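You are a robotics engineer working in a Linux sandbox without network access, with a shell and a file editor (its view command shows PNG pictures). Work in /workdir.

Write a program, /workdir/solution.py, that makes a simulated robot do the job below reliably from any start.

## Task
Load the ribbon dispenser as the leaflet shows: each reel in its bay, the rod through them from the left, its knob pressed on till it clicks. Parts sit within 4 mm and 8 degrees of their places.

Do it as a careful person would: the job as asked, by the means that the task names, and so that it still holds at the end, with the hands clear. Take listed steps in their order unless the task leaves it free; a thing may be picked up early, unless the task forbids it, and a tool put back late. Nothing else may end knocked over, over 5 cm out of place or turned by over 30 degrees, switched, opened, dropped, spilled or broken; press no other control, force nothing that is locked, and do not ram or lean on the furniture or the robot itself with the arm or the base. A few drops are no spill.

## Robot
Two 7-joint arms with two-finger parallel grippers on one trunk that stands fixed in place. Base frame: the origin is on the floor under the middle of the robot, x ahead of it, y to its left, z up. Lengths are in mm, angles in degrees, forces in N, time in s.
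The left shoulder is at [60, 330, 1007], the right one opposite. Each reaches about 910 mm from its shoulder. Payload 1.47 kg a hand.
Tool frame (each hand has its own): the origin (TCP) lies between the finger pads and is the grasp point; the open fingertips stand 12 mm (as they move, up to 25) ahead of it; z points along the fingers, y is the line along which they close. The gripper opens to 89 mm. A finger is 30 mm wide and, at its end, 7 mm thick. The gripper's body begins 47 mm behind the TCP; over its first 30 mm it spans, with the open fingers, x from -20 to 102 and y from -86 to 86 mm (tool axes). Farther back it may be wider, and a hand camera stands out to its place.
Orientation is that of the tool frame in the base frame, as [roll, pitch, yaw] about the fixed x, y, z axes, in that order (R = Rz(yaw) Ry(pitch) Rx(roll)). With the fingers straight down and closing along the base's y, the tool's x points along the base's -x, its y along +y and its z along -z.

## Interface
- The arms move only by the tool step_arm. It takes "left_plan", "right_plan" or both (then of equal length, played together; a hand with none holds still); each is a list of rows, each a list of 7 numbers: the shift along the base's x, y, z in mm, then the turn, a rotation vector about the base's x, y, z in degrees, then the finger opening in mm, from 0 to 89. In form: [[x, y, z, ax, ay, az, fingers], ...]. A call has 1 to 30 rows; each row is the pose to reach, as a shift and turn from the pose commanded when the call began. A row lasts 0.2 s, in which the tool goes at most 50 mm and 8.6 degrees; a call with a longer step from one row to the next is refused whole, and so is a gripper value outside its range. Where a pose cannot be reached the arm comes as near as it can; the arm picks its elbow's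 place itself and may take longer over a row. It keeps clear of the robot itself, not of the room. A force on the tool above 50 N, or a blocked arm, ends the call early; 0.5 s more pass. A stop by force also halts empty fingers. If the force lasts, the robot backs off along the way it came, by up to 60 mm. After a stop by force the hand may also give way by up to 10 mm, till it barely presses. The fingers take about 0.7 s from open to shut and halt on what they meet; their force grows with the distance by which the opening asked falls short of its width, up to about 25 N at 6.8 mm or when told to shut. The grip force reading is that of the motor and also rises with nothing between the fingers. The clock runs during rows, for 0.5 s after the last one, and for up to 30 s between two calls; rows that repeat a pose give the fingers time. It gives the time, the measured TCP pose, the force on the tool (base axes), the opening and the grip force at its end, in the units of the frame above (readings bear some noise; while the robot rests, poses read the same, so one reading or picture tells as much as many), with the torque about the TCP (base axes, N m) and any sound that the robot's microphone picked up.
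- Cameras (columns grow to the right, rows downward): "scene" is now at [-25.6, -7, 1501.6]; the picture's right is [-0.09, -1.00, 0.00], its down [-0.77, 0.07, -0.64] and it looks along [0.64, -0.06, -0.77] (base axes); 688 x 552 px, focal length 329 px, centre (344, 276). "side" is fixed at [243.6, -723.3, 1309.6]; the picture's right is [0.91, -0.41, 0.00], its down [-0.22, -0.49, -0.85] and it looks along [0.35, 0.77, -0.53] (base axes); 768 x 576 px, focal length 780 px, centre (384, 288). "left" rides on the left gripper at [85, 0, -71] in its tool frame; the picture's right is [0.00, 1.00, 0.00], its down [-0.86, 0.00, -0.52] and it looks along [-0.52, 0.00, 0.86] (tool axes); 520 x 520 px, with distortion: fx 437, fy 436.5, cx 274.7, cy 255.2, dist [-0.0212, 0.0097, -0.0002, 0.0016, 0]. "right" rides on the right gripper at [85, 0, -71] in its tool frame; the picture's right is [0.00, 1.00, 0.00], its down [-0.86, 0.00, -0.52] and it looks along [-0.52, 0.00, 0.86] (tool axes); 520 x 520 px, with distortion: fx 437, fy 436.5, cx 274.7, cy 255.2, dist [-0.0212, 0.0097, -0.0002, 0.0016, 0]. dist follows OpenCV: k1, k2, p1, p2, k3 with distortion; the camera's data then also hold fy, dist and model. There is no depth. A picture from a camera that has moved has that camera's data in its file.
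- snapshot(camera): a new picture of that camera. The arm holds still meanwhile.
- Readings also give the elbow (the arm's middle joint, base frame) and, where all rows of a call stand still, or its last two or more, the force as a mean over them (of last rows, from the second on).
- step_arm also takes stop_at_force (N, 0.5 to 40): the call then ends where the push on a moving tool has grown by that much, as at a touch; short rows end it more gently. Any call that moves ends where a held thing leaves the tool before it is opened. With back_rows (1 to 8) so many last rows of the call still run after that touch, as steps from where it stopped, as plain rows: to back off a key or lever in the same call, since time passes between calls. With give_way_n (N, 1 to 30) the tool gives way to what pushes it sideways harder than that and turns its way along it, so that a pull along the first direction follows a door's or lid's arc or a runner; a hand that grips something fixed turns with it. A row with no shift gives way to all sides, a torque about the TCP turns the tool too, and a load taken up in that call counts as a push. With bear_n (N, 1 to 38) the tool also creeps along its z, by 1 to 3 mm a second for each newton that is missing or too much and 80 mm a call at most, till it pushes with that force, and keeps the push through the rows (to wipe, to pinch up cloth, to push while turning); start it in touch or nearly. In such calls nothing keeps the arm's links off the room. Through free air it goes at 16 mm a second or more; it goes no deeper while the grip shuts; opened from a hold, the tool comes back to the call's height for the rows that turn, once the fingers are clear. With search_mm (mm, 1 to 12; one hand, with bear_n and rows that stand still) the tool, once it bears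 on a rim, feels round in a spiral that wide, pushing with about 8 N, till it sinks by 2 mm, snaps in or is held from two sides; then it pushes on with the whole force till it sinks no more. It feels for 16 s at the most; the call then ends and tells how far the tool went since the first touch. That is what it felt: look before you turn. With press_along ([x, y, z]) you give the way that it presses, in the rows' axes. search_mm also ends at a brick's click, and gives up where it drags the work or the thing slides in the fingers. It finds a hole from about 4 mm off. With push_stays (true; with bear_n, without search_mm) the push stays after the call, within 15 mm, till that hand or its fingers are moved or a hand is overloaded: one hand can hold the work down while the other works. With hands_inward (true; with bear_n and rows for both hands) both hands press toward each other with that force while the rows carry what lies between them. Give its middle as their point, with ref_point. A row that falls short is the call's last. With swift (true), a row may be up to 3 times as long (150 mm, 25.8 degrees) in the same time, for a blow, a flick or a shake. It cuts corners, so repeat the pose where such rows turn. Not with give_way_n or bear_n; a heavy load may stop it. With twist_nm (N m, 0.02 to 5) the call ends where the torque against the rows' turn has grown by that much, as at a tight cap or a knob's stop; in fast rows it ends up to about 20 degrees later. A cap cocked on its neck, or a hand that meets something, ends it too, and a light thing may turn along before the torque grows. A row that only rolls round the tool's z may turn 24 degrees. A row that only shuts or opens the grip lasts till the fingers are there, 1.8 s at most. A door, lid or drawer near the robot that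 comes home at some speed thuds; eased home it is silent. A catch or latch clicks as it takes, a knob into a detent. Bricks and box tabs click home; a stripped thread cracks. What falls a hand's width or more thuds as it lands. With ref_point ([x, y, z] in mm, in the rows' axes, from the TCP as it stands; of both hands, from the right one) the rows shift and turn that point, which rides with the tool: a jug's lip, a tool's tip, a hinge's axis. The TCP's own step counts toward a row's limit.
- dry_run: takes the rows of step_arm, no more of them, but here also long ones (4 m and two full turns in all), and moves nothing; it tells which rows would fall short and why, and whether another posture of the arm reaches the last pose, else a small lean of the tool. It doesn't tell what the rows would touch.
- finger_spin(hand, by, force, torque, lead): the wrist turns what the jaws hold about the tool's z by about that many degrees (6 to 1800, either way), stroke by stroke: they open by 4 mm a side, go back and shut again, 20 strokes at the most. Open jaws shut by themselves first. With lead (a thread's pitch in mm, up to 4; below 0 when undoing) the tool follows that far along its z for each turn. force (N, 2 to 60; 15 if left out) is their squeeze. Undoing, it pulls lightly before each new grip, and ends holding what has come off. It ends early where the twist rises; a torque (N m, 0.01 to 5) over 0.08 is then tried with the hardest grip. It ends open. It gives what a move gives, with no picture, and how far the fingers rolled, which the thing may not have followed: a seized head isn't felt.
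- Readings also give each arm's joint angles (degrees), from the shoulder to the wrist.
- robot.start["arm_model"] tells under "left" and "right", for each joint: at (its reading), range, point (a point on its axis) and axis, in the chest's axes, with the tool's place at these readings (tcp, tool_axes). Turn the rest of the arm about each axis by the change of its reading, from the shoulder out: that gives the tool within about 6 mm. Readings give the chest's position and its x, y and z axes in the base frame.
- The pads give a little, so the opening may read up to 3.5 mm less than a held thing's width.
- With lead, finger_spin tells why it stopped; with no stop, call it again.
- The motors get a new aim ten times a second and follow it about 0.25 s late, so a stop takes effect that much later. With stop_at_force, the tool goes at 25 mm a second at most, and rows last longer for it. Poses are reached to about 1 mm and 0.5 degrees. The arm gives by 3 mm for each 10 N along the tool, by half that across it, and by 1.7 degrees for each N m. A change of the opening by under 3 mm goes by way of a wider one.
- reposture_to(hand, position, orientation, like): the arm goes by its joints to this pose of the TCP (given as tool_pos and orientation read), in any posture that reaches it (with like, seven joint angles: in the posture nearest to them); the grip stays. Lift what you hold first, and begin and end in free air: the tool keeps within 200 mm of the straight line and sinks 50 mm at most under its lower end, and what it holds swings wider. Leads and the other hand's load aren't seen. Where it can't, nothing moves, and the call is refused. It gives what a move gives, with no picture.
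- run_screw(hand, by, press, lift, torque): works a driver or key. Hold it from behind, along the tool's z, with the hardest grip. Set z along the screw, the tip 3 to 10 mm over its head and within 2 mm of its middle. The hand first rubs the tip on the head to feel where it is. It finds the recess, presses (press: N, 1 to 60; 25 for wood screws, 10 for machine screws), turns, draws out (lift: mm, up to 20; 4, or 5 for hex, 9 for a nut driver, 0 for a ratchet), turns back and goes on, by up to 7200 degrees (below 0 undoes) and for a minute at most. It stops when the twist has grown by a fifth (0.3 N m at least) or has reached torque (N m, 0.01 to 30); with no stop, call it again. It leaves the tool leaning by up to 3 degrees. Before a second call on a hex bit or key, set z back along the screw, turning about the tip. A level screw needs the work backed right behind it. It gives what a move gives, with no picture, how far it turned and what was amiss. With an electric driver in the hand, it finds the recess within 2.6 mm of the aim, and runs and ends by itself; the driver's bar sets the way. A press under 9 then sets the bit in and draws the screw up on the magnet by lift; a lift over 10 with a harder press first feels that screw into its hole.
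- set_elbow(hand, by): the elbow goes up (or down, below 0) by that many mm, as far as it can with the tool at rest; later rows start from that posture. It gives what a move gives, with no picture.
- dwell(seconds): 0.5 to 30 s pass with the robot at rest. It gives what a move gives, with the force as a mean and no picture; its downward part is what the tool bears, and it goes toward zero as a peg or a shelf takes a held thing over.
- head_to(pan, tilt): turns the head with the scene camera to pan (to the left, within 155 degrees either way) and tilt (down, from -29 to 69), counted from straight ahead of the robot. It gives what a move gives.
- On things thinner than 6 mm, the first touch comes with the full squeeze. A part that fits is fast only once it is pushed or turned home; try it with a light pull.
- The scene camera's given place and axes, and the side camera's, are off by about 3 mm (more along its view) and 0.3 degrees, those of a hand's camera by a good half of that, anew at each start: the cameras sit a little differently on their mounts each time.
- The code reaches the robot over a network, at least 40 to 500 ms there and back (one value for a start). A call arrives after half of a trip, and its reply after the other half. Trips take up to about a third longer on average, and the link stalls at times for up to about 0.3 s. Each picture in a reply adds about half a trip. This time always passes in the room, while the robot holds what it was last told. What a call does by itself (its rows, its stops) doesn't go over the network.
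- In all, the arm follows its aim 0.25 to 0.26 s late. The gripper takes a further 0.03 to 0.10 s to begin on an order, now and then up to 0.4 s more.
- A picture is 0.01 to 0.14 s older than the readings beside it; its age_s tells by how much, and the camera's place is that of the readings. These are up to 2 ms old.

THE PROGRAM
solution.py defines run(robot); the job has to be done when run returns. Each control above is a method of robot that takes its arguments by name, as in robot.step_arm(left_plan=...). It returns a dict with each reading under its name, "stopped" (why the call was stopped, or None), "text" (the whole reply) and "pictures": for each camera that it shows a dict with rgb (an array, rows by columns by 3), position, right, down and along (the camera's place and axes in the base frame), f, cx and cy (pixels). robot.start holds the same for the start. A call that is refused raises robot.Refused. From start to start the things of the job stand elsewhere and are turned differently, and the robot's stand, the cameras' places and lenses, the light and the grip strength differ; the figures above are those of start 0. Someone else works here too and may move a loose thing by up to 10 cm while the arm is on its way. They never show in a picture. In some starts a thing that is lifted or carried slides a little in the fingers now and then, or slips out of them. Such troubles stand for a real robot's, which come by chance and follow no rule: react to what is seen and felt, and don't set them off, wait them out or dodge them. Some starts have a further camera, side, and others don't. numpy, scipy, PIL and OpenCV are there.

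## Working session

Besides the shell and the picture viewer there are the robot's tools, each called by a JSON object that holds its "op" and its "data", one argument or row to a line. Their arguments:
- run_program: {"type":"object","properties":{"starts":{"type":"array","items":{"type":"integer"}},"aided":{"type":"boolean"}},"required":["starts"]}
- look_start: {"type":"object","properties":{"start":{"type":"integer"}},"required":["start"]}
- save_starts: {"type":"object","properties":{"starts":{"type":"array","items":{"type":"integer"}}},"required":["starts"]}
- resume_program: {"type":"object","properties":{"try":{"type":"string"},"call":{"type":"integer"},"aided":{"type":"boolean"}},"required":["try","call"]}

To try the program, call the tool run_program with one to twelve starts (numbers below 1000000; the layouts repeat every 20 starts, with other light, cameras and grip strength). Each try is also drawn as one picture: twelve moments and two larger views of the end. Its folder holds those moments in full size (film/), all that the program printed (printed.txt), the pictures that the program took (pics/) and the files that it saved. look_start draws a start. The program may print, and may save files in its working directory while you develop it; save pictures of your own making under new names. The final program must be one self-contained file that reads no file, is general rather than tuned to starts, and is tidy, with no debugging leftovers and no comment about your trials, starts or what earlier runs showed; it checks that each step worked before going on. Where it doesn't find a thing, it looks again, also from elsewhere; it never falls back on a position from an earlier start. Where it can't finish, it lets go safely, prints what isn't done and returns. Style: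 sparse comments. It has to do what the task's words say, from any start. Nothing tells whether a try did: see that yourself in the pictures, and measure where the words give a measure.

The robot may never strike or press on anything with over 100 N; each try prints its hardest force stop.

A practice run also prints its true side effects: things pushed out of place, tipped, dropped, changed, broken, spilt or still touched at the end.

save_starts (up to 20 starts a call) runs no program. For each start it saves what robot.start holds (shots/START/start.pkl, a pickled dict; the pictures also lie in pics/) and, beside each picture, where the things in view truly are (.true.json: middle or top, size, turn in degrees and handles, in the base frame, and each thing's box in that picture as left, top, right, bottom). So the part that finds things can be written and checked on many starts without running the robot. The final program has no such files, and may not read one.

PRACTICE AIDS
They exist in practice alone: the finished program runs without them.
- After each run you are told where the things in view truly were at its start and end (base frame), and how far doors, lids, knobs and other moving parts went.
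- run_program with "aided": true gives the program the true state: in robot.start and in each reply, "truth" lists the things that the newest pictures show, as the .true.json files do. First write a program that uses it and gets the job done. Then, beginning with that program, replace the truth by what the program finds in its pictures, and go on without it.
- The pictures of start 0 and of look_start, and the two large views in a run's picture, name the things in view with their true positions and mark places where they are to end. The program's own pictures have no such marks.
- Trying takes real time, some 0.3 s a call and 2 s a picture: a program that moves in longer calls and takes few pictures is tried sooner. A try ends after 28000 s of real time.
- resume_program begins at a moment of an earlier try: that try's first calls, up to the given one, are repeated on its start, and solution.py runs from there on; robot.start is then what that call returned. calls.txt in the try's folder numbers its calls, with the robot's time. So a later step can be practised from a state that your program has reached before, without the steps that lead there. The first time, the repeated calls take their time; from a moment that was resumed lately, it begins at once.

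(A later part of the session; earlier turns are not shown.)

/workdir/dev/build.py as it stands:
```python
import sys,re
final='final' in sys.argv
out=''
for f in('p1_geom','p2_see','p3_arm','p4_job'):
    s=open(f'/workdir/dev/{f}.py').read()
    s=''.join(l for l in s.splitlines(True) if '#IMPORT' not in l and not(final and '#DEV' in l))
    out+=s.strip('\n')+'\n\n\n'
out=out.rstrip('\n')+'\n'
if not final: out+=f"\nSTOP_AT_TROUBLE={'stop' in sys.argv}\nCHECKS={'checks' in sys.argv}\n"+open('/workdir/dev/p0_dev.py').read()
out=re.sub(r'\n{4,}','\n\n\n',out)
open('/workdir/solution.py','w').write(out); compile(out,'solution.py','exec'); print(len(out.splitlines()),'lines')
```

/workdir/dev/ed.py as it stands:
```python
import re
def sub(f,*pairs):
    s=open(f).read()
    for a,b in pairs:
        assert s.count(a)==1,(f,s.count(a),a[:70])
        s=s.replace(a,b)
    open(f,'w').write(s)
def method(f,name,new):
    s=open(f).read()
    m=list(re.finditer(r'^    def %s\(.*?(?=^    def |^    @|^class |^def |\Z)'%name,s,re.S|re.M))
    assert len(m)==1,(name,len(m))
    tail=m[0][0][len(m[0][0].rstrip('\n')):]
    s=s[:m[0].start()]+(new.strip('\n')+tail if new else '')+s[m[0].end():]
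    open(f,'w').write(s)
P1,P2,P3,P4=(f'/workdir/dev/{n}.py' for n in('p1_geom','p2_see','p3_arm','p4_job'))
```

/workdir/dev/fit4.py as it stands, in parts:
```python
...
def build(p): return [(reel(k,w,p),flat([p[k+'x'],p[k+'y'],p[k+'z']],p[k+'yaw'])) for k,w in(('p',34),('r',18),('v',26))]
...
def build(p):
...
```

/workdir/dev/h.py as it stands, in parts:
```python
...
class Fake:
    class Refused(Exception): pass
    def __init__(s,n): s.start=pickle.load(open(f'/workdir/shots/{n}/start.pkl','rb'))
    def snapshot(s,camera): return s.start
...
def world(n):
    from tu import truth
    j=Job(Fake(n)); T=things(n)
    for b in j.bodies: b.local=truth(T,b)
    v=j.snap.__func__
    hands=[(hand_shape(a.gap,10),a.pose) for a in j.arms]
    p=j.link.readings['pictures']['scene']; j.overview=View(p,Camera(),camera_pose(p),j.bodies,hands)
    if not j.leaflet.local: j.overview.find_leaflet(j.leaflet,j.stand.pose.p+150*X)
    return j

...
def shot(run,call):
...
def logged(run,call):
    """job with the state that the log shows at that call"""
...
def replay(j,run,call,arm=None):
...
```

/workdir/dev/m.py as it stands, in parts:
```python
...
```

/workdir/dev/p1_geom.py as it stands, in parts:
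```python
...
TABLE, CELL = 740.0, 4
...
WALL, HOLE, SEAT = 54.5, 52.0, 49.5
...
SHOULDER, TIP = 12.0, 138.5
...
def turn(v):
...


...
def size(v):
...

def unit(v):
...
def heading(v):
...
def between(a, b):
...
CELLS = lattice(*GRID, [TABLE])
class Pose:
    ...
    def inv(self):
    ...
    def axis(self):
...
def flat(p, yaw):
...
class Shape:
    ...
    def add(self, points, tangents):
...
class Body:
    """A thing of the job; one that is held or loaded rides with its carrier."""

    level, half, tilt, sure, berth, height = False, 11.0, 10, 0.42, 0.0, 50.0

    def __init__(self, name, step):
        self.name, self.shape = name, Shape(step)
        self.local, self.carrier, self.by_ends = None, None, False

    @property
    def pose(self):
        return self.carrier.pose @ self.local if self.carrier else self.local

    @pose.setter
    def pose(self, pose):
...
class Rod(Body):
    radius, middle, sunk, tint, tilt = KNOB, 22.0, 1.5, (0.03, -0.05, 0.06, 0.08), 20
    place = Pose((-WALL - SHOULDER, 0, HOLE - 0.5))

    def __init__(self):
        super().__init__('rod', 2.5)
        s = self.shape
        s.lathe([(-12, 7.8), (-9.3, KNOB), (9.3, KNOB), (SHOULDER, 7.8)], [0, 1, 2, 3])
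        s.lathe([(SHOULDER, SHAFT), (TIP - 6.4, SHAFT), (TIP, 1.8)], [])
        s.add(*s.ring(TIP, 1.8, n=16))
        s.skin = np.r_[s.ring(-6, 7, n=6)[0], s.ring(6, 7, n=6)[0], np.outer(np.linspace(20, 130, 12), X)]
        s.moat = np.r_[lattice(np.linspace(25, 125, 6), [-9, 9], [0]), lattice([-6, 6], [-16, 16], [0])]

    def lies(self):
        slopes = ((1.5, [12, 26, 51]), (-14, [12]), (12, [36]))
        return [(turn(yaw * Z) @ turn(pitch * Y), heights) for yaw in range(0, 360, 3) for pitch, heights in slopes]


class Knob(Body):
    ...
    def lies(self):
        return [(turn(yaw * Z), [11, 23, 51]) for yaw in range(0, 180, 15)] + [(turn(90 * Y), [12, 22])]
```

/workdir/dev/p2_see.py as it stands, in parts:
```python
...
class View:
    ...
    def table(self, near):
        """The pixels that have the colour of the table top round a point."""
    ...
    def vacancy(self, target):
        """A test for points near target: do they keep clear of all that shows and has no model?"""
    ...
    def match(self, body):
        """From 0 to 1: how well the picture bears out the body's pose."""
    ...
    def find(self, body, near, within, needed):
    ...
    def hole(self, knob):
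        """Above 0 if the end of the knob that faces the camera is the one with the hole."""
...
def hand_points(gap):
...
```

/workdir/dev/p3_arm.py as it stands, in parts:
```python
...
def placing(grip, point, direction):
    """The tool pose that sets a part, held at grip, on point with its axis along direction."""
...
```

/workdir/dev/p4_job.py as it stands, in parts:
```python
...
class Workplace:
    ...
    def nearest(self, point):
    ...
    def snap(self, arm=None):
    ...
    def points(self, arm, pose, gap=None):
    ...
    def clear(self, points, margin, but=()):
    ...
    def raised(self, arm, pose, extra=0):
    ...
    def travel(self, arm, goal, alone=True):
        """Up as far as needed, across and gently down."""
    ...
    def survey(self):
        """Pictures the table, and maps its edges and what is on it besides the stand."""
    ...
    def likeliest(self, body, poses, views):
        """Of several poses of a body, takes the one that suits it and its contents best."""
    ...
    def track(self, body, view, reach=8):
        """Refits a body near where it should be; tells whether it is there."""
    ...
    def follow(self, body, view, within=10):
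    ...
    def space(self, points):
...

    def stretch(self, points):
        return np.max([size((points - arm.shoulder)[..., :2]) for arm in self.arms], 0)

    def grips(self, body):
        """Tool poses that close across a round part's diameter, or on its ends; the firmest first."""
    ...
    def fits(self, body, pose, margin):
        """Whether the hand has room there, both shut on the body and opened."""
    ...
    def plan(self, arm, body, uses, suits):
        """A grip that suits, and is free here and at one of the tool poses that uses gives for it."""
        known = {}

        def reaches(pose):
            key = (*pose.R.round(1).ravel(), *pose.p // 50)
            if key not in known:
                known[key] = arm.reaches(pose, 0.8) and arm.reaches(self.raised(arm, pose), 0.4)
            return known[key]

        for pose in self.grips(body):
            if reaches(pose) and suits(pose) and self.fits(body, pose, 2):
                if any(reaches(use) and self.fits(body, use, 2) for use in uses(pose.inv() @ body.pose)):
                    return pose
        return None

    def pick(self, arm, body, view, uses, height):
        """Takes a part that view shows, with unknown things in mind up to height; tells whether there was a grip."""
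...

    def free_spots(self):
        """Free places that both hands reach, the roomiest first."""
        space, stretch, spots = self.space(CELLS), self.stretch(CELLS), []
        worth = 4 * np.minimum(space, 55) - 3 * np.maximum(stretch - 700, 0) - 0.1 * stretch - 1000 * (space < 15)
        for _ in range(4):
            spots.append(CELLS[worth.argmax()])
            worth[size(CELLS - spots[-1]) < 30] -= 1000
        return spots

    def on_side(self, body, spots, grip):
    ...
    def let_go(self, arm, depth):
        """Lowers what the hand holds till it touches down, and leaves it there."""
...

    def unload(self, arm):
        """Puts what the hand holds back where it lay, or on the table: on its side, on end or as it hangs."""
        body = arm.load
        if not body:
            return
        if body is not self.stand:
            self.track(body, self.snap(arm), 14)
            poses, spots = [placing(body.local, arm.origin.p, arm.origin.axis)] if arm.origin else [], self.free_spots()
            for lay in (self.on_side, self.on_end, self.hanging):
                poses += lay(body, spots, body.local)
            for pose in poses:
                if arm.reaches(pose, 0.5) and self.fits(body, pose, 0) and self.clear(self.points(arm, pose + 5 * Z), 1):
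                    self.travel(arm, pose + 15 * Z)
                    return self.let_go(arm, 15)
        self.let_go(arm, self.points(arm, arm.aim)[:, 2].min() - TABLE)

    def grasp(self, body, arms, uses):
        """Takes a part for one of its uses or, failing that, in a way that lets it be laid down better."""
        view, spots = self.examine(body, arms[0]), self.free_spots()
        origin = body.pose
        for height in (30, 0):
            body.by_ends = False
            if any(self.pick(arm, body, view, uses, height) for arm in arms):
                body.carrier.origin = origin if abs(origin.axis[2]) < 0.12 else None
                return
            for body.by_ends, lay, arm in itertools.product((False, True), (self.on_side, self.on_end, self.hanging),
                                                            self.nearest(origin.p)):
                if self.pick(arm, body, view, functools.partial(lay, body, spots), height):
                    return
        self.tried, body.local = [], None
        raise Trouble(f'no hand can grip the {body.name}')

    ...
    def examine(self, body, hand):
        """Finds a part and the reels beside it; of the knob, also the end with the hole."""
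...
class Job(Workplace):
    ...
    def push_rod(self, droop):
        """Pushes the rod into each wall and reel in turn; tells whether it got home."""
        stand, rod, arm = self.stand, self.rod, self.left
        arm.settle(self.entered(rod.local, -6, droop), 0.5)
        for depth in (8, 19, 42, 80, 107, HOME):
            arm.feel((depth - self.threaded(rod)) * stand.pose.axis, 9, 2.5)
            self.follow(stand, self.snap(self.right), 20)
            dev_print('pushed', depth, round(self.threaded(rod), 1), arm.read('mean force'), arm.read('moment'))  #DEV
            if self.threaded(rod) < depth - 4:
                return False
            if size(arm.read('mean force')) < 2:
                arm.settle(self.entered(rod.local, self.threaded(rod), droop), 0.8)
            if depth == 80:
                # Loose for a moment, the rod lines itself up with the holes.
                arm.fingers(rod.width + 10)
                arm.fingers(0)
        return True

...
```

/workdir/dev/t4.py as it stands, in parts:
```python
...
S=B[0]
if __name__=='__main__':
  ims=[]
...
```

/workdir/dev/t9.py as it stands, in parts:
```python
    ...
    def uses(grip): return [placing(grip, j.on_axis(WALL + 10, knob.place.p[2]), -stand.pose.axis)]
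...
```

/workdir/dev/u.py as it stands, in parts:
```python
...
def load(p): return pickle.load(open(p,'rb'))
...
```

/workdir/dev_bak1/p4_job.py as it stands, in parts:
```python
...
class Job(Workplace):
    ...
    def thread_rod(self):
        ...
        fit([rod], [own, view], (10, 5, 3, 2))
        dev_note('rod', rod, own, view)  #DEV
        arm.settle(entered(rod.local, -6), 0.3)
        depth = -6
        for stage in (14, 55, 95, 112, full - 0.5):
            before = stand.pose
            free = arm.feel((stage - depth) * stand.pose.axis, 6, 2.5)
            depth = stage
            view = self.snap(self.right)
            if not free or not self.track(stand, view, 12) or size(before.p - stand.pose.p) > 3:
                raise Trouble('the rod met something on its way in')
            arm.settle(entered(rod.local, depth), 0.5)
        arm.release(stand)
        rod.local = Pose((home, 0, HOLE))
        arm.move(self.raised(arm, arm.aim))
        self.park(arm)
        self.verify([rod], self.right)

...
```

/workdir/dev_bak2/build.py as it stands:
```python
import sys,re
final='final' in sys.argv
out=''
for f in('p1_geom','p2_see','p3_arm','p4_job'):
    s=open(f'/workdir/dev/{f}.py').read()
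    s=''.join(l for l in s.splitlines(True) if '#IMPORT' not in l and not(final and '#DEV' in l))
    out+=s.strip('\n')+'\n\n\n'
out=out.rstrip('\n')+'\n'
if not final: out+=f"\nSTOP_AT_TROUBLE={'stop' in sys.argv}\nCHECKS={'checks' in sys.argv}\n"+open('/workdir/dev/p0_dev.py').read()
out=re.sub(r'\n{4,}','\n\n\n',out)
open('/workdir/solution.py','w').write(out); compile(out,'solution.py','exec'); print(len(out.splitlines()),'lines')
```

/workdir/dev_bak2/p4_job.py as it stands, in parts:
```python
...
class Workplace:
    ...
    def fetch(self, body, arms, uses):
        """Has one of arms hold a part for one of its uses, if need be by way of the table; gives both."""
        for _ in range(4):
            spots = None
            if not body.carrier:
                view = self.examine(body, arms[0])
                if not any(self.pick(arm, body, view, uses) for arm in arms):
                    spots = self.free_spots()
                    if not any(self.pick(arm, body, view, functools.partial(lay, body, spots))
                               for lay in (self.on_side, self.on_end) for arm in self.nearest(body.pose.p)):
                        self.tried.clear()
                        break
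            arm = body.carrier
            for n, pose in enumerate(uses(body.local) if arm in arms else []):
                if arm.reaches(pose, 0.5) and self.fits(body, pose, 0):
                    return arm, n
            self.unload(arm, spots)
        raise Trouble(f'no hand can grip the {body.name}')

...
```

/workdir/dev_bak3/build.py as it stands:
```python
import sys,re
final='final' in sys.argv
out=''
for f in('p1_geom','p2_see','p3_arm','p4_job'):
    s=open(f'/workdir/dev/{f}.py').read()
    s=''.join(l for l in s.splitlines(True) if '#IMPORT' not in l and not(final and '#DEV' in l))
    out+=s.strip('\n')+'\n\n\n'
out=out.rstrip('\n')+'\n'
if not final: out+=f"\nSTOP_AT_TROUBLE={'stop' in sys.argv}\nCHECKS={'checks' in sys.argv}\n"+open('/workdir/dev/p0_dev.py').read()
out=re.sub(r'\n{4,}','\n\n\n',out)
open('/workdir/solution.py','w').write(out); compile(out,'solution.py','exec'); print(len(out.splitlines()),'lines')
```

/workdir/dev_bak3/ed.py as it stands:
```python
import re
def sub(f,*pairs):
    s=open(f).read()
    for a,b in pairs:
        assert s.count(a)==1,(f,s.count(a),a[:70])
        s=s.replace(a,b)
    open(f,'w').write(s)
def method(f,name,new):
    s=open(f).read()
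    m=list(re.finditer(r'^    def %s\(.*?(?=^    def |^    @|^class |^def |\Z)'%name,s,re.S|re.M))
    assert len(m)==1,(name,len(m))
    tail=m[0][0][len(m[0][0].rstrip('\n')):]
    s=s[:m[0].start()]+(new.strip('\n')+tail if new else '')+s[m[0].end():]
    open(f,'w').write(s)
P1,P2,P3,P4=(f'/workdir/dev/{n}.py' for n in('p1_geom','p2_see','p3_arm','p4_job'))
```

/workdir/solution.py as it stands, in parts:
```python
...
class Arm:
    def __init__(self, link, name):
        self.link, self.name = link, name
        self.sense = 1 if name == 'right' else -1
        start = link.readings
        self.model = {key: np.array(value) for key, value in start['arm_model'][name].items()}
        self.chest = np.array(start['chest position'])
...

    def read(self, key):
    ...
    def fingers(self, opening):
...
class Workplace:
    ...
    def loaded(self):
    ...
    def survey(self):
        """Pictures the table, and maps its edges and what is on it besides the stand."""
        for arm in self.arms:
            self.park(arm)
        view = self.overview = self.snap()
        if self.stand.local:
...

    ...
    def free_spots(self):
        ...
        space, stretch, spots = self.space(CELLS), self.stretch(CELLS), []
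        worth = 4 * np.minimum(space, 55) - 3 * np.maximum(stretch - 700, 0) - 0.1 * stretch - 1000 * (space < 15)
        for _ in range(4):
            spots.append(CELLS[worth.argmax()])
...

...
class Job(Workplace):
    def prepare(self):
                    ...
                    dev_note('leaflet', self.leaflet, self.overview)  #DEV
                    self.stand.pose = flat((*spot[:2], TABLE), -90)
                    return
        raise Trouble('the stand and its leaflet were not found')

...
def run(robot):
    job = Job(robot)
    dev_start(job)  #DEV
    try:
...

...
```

```bash
cd /workdir && python dev/m.py 014_start19 o766_room o365_119 o772_233 o489_158; grep leaflet runs/014_start19/log.txt | head -2 | cut -c1-200
```

```text
leaflet leaflet [855.41   3.32 740.  ] yaw -90.02 pitch -0.00 match [0.79]  
```

View /workdir/v/a.png

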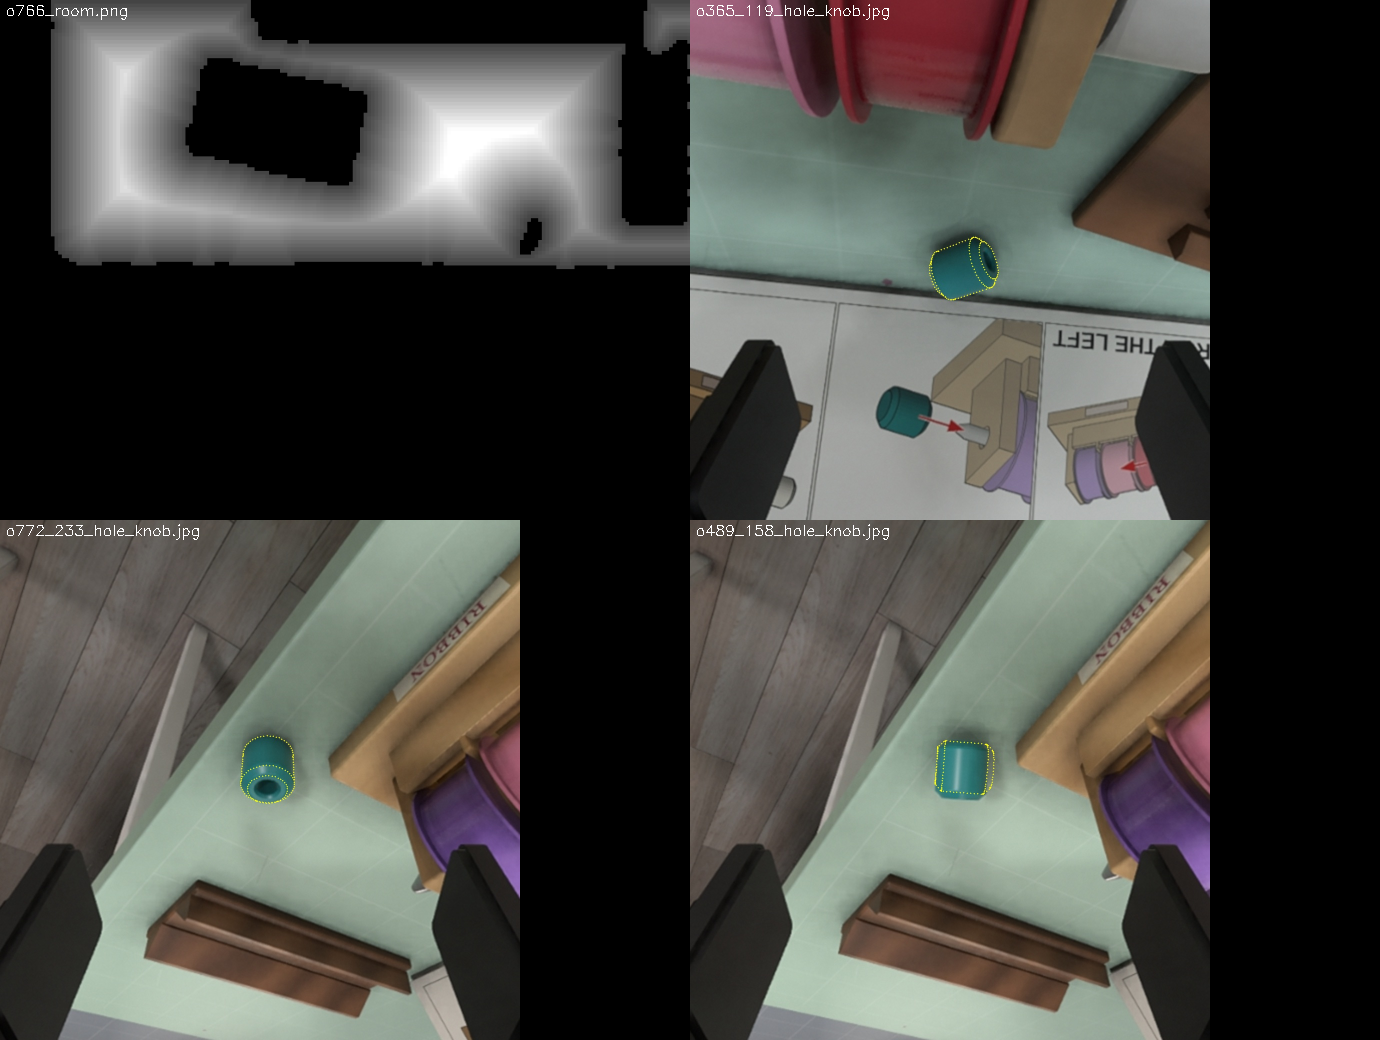

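```bash
cd /workdir && cat > dev/t16.py <<'E'
from h import *
run='014_start19'
def setup(call,surv,arm):
    j=logged(run,call)
    k=j.knob.local
    j.park=lambda a:None
    p,r=shot(run,surv); rd=dict(r['read']); rd['pictures']={'scene':p}
    j.link.robot.dwell=lambda seconds:rd; j.link.robot.snapshot=lambda camera:rd; j.link.readings=rd
    j.survey()
    v=replay(j,run,call,getattr(j,arm))
    return j,v
if __name__=='__main__':
    j,v=setup(772,766,'right'); k=j.knob
    spots=j.free_spots(); print(k.pose.p,k.pose.axis,np.array(spots),j.space(np.array(spots)))
    vac=v.vacancy(k)
    C=collections.Counter(); seen=set()
    G=j.grips(k); print(len(G))
    for g in G:
        tilt=round(np.degrees(np.arcsin(g.R[2,0]))/10)*10
        for arm in j.arms:
            r=arm.reaches(g,.8); pts=g@hand_points(44)
            f=j.fits(k,g,2); s=vac(pts[pts[:,2]<TABLE+30])
            if not(r and f): C[tilt,arm.name,'reach' if not r else 'fit']+=1; continue
            U=j.on_side(k,spots,g.inv()@k.pose)
            fit_=[u for u in U if j.fits(k,u,2)]
            re_=[u for u in fit_ if arm.reaches(u,.8)]
            C[tilt,arm.name,f'vac{s} uses {len(U)>0} fit {len(fit_)>0} reach {len(re_)>0}']+=1
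    for kk in sorted(C): print(kk,C[kk])
E
cd dev && time python t16.py
```

```text
[627.5 -81.2 752.1] [ 0. -0.  1.] [[626.   0. 740.]
 [626. -32. 740.]
 [626.  32. 740.]
 [626.  64. 740.]] [20.  20.  16.8 16. ]
892
(-30, 'left', 'fit') 20
(-30, 'left', 'reach') 33
(-30, 'left', 'vacFalse uses True fit False reach False') 2
(-30, 'left', 'vacTrue uses True fit False reach False') 15
(-30, 'right', 'fit') 30
(-30, 'right', 'reach') 20
(-30, 'right', 'vacFalse uses True fit False reach False') 3
(-30, 'right', 'vacTrue uses True fit False reach False') 17
(-20, 'left', 'fit') 30
(-20, 'left', 'reach') 51
(-20, 'left', 'vacFalse uses True fit False reach False') 2
(-20, 'left', 'vacTrue uses True fit False reach False') 19
(-20, 'right', 'fit') 62
(-20, 'right', 'reach') 4
(-20, 'right', 'vacFalse uses True fit False reach False') 4
(-20, 'right', 'vacTrue uses True fit False reach False') 32
(-10, 'left', 'fit') 21
(-10, 'left', 'reach') 77
(-10, 'left', 'vacFalse uses True fit False reach False') 3
(-10, 'left', 'vacTrue uses True fit False reach False') 16
(-10, 'right', 'fit') 73
(-10, 'right', 'reach') 9
(-10, 'right', 'vacFalse uses True fit False reach False') 11
(-10, 'right', 'vacTrue uses True fit False reach False') 24
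(0, 'left', 'fit') 43
(0, 'left', 'reach') 48
(0, 'left', 'vacFalse uses True fit False reach False') 16
(0, 'left', 'vacTrue uses True fit False reach False') 22
(0, 'right', 'fit') 68
(0, 'right', 'reach') 20
(0, 'right', 'vacFalse uses True fit False reach False') 20
(0, 'right', 'vacTrue uses True fit False reach False') 21
(10, 'left', 'fit') 29
(10, 'left', 'reach') 60
(10, 'left', 'vacFalse uses True fit False reach False') 7
(10, 'left', 'vacTrue uses True fit False reach False') 22
(10, 'right', 'fit') 60
(10, 'right', 'reach') 20
(10, 'right', 'vacFalse uses True fit False reach False') 13
(10, 'right', 'vacTrue uses True fit False reach False') 25
(20, 'left', 'fit') 26
(20, 'left', 'reach') 51
(20, 'left', 'vacFalse uses True fit False reach False') 3
(20, 'left', 'vacTrue uses True fit False reach False') 22
(20, 'right', 'fit') 52
(20, 'right', 'reach') 16
(20, 'right', 'vacFalse uses True fit False reach False') 5
(20, 'right', 'vacTrue uses True fit False reach False') 29
(30, 'left', 'fit') 20
(30, 'left', 'reach') 33
(30, 'left', 'vacFalse uses True fit False reach False') 2
(30, 'left', 'vacTrue uses True fit False reach False') 15
(30, 'right', 'fit') 26
(30, 'right', 'reach') 20
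(30, 'right', 'vacFalse uses True fit False reach False') 3
(30, 'right', 'vacTrue uses True fit False reach False') 21
(40, 'left', 'fit') 18
(40, 'left', 'reach') 38
(40, 'left', 'vacFalse uses True fit False reach False') 2
(40, 'left', 'vacTrue uses True fit False reach False') 13
(40, 'right', 'fit') 24
(40, 'right', 'reach') 22
(40, 'right', 'vacFalse uses True fit False reach False') 3
(40, 'right', 'vacTrue uses True fit False reach False') 22
(50, 'left', 'fit') 14
(50, 'left', 'reach') 26
(50, 'left', 'vacFalse uses True fit False reach False') 4
(50, 'left', 'vacTrue uses True fit False reach False') 8
(50, 'right', 'fit') 19
(50, 'right', 'reach') 17
(50, 'right', 'vacFalse uses True fit False reach False') 6
(50, 'right', 'vacTrue uses True fit False reach False') 10
(60, 'left', 'fit') 16
(60, 'left', 'reach') 31
(60, 'left', 'vacFalse uses True fit False reach False') 13
(60, 'left', 'vacTrue uses True fit False reach False') 1
(60, 'right', 'fit') 12
(60, 'right', 'reach') 36
(60, 'right', 'vacFalse uses True fit False reach False') 12
(60, 'right', 'vacTrue uses True fit False reach False') 1
real	0m31.006s
user	0m31.153s
sys	0m0.120s
```

```bash
cd /workdir && cat > dev/t17.py <<'E'
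from t16 import *
j,v=setup(365,355,'left'); k=j.knob
spots=j.free_spots(); print(k.pose.p,k.pose.axis,np.array(spots),j.space(np.array(spots)))
vac=v.vacancy(k)
for k.by_ends in (False,True):
  C=collections.Counter()
  G=j.grips(k); print(len(G))
  for g in G:
    tilt=round(np.degrees(np.arcsin(g.R[2,0]))/10)*10,round(heading(np.cross(Z,g.R[:,1])))
    arm=j.left
    r=arm.reaches(g,.8); r2=arm.reaches(j.raised(arm,g),.4); pts=g@hand_points(44)
    f=j.fits(k,g,2); s=vac(pts[pts[:,2]<TABLE+30])
    if not(r and r2 and f): C[tilt,f'reach {r} {r2} fit {f}']+=1; continue
    t=f'vac{s}'
    for lay in (j.on_side,j.on_end,j.hanging):
        U=lay(k,spots,g.inv()@k.pose)
        fit_=[u for u in U if j.fits(k,u,2)]
        re_=[u for u in fit_ if arm.reaches(u,.8)]
        t+=f' {lay.__name__} {len(U)>0:d}{len(fit_)>0:d}{len(re_)>0:d}'
    C[tilt,t]+=1
  for kk in sorted(C): print(kk,C[kk])
E
cd dev && time python t17.py | sed 's/True/T/g;s/False/F/g'
```

```text
[813.5  58.9 751.1] [-0.7  0.8 -0. ] [[622. -72. 740.]
 [626.   0. 740.]
 [626. -32. 740.]
 [626.  32. 740.]] [20.  18.4 18.7 16. ]
349
((-30, -49), 'reach F F fit F') 12
((-30, 131), 'reach T T fit F') 12
((-20, -49), 'reach F F fit F') 15
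((-20, 131), 'reach F F fit F') 8
((-20, 131), 'reach F F fit T') 7
((-10, -49), 'reach F F fit F') 24
((-10, 131), 'reach F F fit F') 12
((-10, 131), 'reach F F fit T') 12
((0, -49), 'reach F F fit F') 24
((0, -49), 'reach F F fit T') 8
((0, 131), 'reach F F fit F') 25
((0, 131), 'reach F F fit T') 10
((10, -49), 'reach F F fit F') 12
((10, -49), 'reach F F fit T') 12
((10, 131), 'reach F F fit F') 23
((20, -49), 'reach F F fit F') 8
((20, -49), 'reach F F fit T') 7
((20, 131), 'reach F F fit F') 15
((30, -49), 'reach T T fit F') 5
((30, -49), 'vacT on_side 100 on_end 100 hanging 100') 6
((30, -49), 'vacT on_side 110 on_end 100 hanging 100') 1
((30, 131), 'reach F F fit F') 12
((40, -49), 'reach T T fit F') 3
((40, -49), 'vacT on_side 100 on_end 100 hanging 100') 6
((40, -49), 'vacT on_side 110 on_end 100 hanging 100') 3
((40, 131), 'reach F F fit F') 12
((50, -49), 'reach T T fit F') 12
((50, 131), 'reach F F fit F') 12
((60, -49), 'reach T T fit F') 16
((60, 131), 'reach F F fit F') 15
371
((-30, -139), 'reach F F fit F') 13
((-30, 41), 'reach F F fit F') 13
((-20, -139), 'reach F F fit F') 16
((-20, -139), 'reach F F fit T') 1
((-20, 41), 'reach F F fit F') 17
((-10, -139), 'reach F F fit F') 14
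((-10, -139), 'reach F F fit T') 10
((-10, 41), 'reach F F fit F') 24
((0, -139), 'reach F F fit F') 19
((0, -139), 'reach F F fit T') 14
((0, 41), 'reach F F fit F') 33
((10, -139), 'reach F F fit F') 17
((10, -139), 'reach F F fit T') 7
((10, 41), 'reach F F fit F') 12
((10, 41), 'reach F F fit T') 12
((20, -139), 'reach F F fit F') 16
((20, 41), 'reach F F fit F') 9
((20, 41), 'reach F F fit T') 8
((30, -139), 'reach F F fit F') 13
((30, 41), 'reach F F fit F') 5
((30, 41), 'reach F F fit T') 8
((40, -139), 'reach F F fit F') 13
((40, 41), 'reach F F fit F') 14
((50, -139), 'reach F F fit F') 15
((50, 41), 'reach F F fit F') 15
((60, -139), 'reach F F fit F') 16
((60, 41), 'reach F F fit F') 17
real	0m30.070s
user	0m30.316s
sys	0m0.107s
```

```bash
cd /workdir/dev && python - <<'E'
from ed import *
method(P4,'on_side','''
    def lays(self, body, spots, give, grip):
        """Tool poses that lay a part on its side, or up to give degrees off that for a more upright hand."""
        R = placing(grip, 0 * X, X).R
        R = turn(unit(np.cross(R[:, 2], -Z)) * min(give, between(R[:, 2], -Z))) @ R
        bottom, fingertips = ((points @ R[2]).min() for points in (grip @ body.shape.corners, hand_points(body.width)))
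        if bottom > fingertips + 2 + give / 4:
            return []
        low = Pose(R @ grip.p * (-1, -1, 0) + max(0.5 - bottom, 2.5 - fingertips) * Z, R)
        poses = [flat(spot, yaw) @ low for spot in spots for yaw in body.headings]
        return [pose for pose in poses if self.space(pose @ grip @ body.shape.skin).min() > 8]
''')
method(P4,'on_end','''
    def resorts(self, body, arm):
        """Ways for an arm to put a part down, those first that bring it to the hand that will use it."""
        user = {self.rod: self.left, self.knob: self.right}.get(body, arm)
        shared, own = self.free_spots(arm, user), self.free_spots(arm)
        return [functools.partial(self.lays, body, spots, give)
                for spots, give in ((shared, 0), (shared, 22), (own, 0), (own, 22), (own, 90))]
''')
method(P4,'hanging','')
method(P4,'unload','''
    def unload(self, arm):
        """Puts what the hand holds back where it lay, or else on the table."""
        body = arm.load
        if not body:
            return
        if body is not self.stand:
            self.track(body, self.snap(arm), 14)
            poses = [placing(body.local, arm.origin.p, arm.origin.axis)] if arm.origin else []
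            for pose in poses + [pose for lays in self.resorts(body, arm) for pose in lays(body.local)]:
                above = self.points(arm, pose + 5 * Z)
                if arm.reaches(pose, 0.5) and self.fits(body, pose, 0) and self.clear(above, 1):
                    self.travel(arm, pose + 15 * Z)
                    return self.let_go(arm, 15)
        self.let_go(arm, self.points(arm, arm.aim)[:, 2].min() - TABLE)
''')
sub(P4,('''        view, spots = self.examine(body, arms[0]), self.free_spots()
''','''        view = self.examine(body, arms[0])
'''),
('''            for body.by_ends, lay, arm in itertools.product((False, True), (self.on_side, self.on_end, self.hanging),
                                                            self.nearest(origin.p)):
                if self.pick(arm, body, view, functools.partial(lay, body, spots), height):
''','''            for n, body.by_ends, arm in itertools.product(range(5), (False, True), self.nearest(origin.p)):
                if self.pick(arm, body, view, self.resorts(body, arm)[n], height):
'''),
('''    def free_spots(self):
        """Free places that both hands reach, the roomiest first."""
        space, stretch, spots = self.space(CELLS), self.stretch(CELLS), []
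''','''    def free_spots(self, *arms):
        """Free places that these arms reach, the roomiest first."""
        space, stretch, spots = self.space(CELLS), self.stretch(CELLS, arms), []
'''),
('''    def stretch(self, points):
        return np.max([size((points - arm.shoulder)[..., :2]) for arm in self.arms], 0)
''','''    def stretch(self, points, arms=()):
        return np.max([size((points - arm.shoulder)[..., :2]) for arm in arms or self.arms], 0)
'''),
('''        known = {}
''','''        known, useless = {}, set()
'''),
('''            if reaches(pose) and suits(pose) and self.fits(body, pose, 2):
                if any(reaches(use) and self.fits(body, use, 2) for use in uses(pose.inv() @ body.pose)):
                    return pose
''','''            grip = pose.inv() @ body.pose
            kind = (*grip.p.round(), *grip.axis.round(1))
            if kind not in useless and reaches(pose) and suits(pose) and self.fits(body, pose, 2):
                if any(reaches(use) and self.fits(body, use, 2) for use in uses(grip)):
                    return pose
                useless.add(kind)
'''),
('''            self.follow(stand, self.snap(self.right), 20)
''','''            view = self.snap(self.right)
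            self.likeliest(stand, [stand.pose + pushed * stand.pose.axis for pushed in (0, 5, 10)], [view])
            self.follow(stand, view)
'''))
sub(P1,('''    level, half, tilt, sure, berth, height = False, 11.0, 10, 0.42, 0.0, 50.0
''','''    level, half, tilt, sure, berth, height = False, 11.0, 10, 0.42, 0.0, 50.0
    headings = 20, 50, -10, 90, -50, -90, 130, 170, -160, -130
'''),
('''    place = Pose((-WALL - SHOULDER, 0, HOLE - 0.5))
''','''    place, headings = Pose((-WALL - SHOULDER, 0, HOLE - 0.5)), (-90, -60, -120, -30, -150, 90, 60, 120)
'''),
('''        return [(turn(yaw * Z), [11, 23, 51]) for yaw in range(0, 180, 15)] + [(turn(90 * Y), [12, 22])]
''','''        rolling = [(turn(yaw * Z), [11, 23, 51]) for yaw in range(0, 180, 15)]
        leaning = [(turn(yaw * Z) @ turn(45 * Y), [14]) for yaw in range(0, 360, 20)]
        return rolling + leaning + [(turn(90 * Y), [12, 22])]
'''))
E
cat > t17.py <<'E'
from t16 import *
def trial(j,v,k):
    vac=v.vacancy(k)
    def suits(pose):
        pts=pose@hand_points(k.width+22); return vac(pts[pts[:,2]<TABLE+30])
    for n,k.by_ends,arm in itertools.product(range(5),(False,True),j.nearest(k.pose.p)):
        t=time.time(); lay=j.resorts(k,arm)[n]; g=j.plan(arm,k,lay,suits)
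        if g is not None:
            grip=g.inv()@k.pose
            u=[u for u in lay(grip) if arm.reaches(u,.8) and j.fits(k,u,2)]
            print(n,k.by_ends,arm.name,'lean',between(g.R[:,2],-Z).round(),grip.p,'->',len(u),u and ((u[0]@grip).p,(u[0]@grip).axis),round(time.time()-t,1))
        else: print(n,k.by_ends,arm.name,None,round(time.time()-t,1))
if __name__=='__main__':
  for a in((365,355,'left'),(772,766,'right')):
    j,v=setup(*a); print(np.array(j.free_spots(j.left,j.right))[:,:2].ravel(),np.array(j.free_spots(j.left))[:,:2].ravel(),np.array(j.free_spots(j.right))[:,:2].ravel())
    trial(j,v,j.knob)
  j,v=setup(489,483,'right'); k=j.knob; k.local=None
  print(v.find(k,np.array([634,-84,760.]),170,.42),k.pose.p,k.pose.axis,v.match(k),v.hole(k))
E
time python t17.py
```

```text
[622. -72. 626.   0. 626. -32. 626.  32.] [662. 276. 666. 328. 666. 360. 666. 244.] [ 662. -332.  662. -380.  682. -356.  690. -320.]
0 False left lean 30.0 [-6. -0. 21.] -> 3 (array([622. , -72. , 751.5]), array([-1. ,  0.2,  0. ])) 0.5
0 False right None 0.7
0 True left None 0.7
0 True right None 1.2
1 False left lean 30.0 [ 0.  0. 25.] -> 1 (array([622. , -72. , 754.1]), array([ 0. , -0.9,  0.4])) 1.5
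1 False right None 1.0
1 True left None 1.0
1 True right None 1.5
2 False left lean 30.0 [-6. -0. 21.] -> 31 (array([662. , 276. , 751.5]), array([0.6, 0.8, 0. ])) 1.1
2 False right None 0.9
2 True left None 0.9
2 True right None 1.4
3 False left lean 30.0 [-6. -0. 21.] -> 34 (array([662. , 276. , 754.1]), array([0.9, 0.3, 0.4])) 0.8
3 False right None 1.1
3 True left None 0.9
3 True right None 1.4
4 False left lean 30.0 [-6. -0. 21.] -> 35 (array([662. , 276. , 754.6]), array([0.8, 0.3, 0.5])) 0.9
4 False right None 1.1
4 True left None 1.0
4 True right None 1.4
[626.   0. 626. -32. 626.  32. 626.  64.] [662. 340. 666. 308. 666. 372. 666. 276.] [ 662. -332.  666. -364.  690. -320.  694. -352.]
0 False right lean 30.0 [-0.  0. 25.] -> 18 (array([ 662. , -332. ,  755.3]), array([-0., -1.,  0.])) 6.5
0 False left lean 30.0 [-0.  0. 25.] -> 2 (array([626. ,   0. , 755.3]), array([-1. ,  0.2,  0. ])) 5.7
0 True right None 0.0
0 True left None 0.1
1 False right lean 10.0 [ 0.  0. 20.] -> 17 (array([ 662. , -332. ,  757.9]), array([-0. , -0.9,  0.4])) 2.6
1 False left None 7.8
1 True right None 0.0
1 True left None 0.0
2 False right lean 30.0 [-0.  0. 25.] -> 18 (array([ 662. , -332. ,  755.3]), array([-0., -1.,  0.])) 6.2
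2 False left lean 30.0 [-0.  0. 25.] -> 18 (array([662. , 340. , 755.3]), array([0., 1., 0.])) 5.0
2 True right None 0.0
2 True left None 0.0
3 False right lean 10.0 [ 0.  0. 20.] -> 17 (array([ 662. , -332. ,  757.9]), array([-0. , -0.9,  0.4])) 2.3
3 False left lean 3.0 [-7.5  0.  18. ] -> 16 (array([662. , 340. , 762.1]), array([0. , 0.9, 0.4])) 1.7
3 True right None 0.0
3 True left None 0.0
4 False right lean 3.0 [ 0.  0. 18.] -> 35 (array([ 662. , -332. ,  752.7]), array([0., 0., 1.])) 0.7
4 False left lean 3.0 [ 0.  0. 18.] -> 34 (array([662. , 340. , 752.7]), array([0., 0., 1.])) 0.7
4 True right None 0.0
4 True left None 0.0
True [634.4 -84.8 752.6] [-0.3  0.6 -0.7] 0.5696773241486864 -0.14818135
real	1m3.031s
user	1m1.755s
sys	0m0.192s
```

```bash
cd /workdir/dev && python - <<'E'
from ed import *
sub(P4,('''    def free_spots(self, *arms):
        """Free places that these arms reach, the roomiest first."""
''','''    def free_spots(self, near, *arms):
        """Free places that these arms reach, the roomiest first."""
'''),
('''        worth = 4 * np.minimum(space, 55) - 3 * np.maximum(stretch - 700, 0) - 0.1 * stretch - 1000 * (space < 15)
''','''        worth = (4 * np.minimum(space, 55) - 3 * np.maximum(stretch - 700, 0) - 0.1 * stretch
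                 - 0.08 * size(CELLS - near) - 1000 * (space < 15))
'''),
('self.free_spots(arm, user), self.free_spots(arm)','self.free_spots(body.pose.p, arm, user), self.free_spots(body.pose.p, arm)'))
E
cat > resume.py <<'E'
import sys,pickle,subprocess
n=int(sys.argv[1]); loaded=sys.argv[2]
subprocess.run(['python','/workdir/dev/build.py'])
st=pickle.load(open(f'/workdir/shots/{n}/start.pkl','rb'))
import numpy as np
am={h:{k:np.array(v).tolist() for k,v in m.items()} for h,m in st['arm_model'].items()}
s=open('/workdir/solution.py').read()
s=s.replace("    job = Job(robot)\n",f"    robot.start = dict(robot.dwell(seconds=0.5), arm_model={am})\n    job = Job(robot)\n    for b in job.bodies[1:1 + {loaded}]: b.carrier, b.local = job.stand, b.place\n")
s=s.replace("        for arm in self.arms:\n            arm.fingers(89)\n","        for b in self.loaded(): b.local = None\n        for arm in self.arms:\n            arm.fingers(89)\n")
s=s.replace("                    self.stand.pose = flat((*spot[:2], TABLE), -90)\n","                    self.stand.pose = flat((*spot[:2], TABLE), -90)\n                    for b in self.loaded(): b.local = b.place\n")
open('/workdir/solution.py','w').write(s)
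E
python resume.py 19 4; sed -n '575,580p' ../runs/014_start19/calls.txt | cut -c1-150; grep -n -A6 "^  57[0-9] " ../runs/014_start19/log.txt | head -5 | cut -c1-150
```

```text
1574 lines
575 1416.9 s step_arm
576 1418.2 s step_arm
577 1419.4 s dwell
578 1419.6 s snapshot
579 1455.5 s step_arm
580 1457.5 s step_arm
641:  571 None snapshot scene {'taken': ''} cpu 391
642:  572 1412.8 right n20 [ 253.9  378.9 -144.2   -0.7   -0.1   60.    89. ]  -> [603.4, -49.6, 886.6] F [0.32, -0.33, 0.3] gap 88.8 J [ 20  87 -94] 
643:  574 None snapshot right {'taken': ''} cpu 391
644-track knob [626.17 -78.07 748.83] yaw -54.26 pitch 87.81 match [0.56]  ([626.0, -77.0, 752.0], -19.0, 180)
645:  575 1416.9 right n5 [  4.9  -3.9 -36.8  -7.8  -6.   -4.3  89. ]  -> [608.5, -52.6, 849.9] F [-0.08, 0.03, -0.21] gap 88.8 J [ 15  90 -83]  
```

{"op": "resume_program", "data": {
  "try": "014_start19",
  "call": 349,
  "aided": true
}}

```text
start 19: the program ran to its end; ended at 1803 s after 335 calls; force stops 0; side effects: dispenser rod on the floor; picture: runs/015_start19/film.png
truly, at the start (base frame, mm): ribbon dispenser stand middle [699.0, -42.0, 774.0], turned -136.0 degrees; satin ribbon reel middle [750.0, -219.0, 777.0], turned -180.0 degrees; satin ribbon reel middle [681.0, -220.0, 777.0], turned -180.0 degrees; satin ribbon reel middle [807.0, -219.0, 777.0], turned -180.0 degrees; dispenser rod middle [730.0, 205.0, 766.0], turned -70.0 degrees; rod knob middle [772.0, 149.0, 764.0], turned 74.0 degrees; rod rest middle [756.0, 195.0, 753.0], turned -103.0 degrees; letter peg middle [570.0, 530.0, 767.0], turned -90.0 degrees
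truly, at the end (base frame, mm): ribbon dispenser stand middle [659.0, -6.0, 774.0], turned -90.0 degrees; satin ribbon reel middle [658.0, 28.0, 788.0], turned 180.0 degrees; satin ribbon reel middle [659.0, -2.0, 788.0], turned 180.0 degrees; satin ribbon reel middle [658.0, -36.0, 788.0], turned 0.0 degrees; dispenser rod middle [295.0, 190.0, 8.0], turned -113.0 degrees; rod knob middle [746.0, 60.0, 751.0], turned -15.0 degrees; letter peg middle [570.0, 530.0, 767.0], turned -90.0 degrees; letter peg middle [625.0, 530.0, 767.0], turned -90.0 degrees; letter rack middle [625.0, 530.0, 750.0], turned -90.0 degrees; letter peg middle [680.0, 530.0, 767.0], turned -90.0 degrees
While pressing the knob on: the knob is not where it was.
While pressing the knob on: not in place: rod.
While threading the rod: not in place: purple reel.
While threading the rod: the rod was not found.
While threading the rod: the rod was not found.
While threading the rod: the rod was not found.
Stopped, since the rod was not found. Not done: threading the rod, pressing the knob on
```

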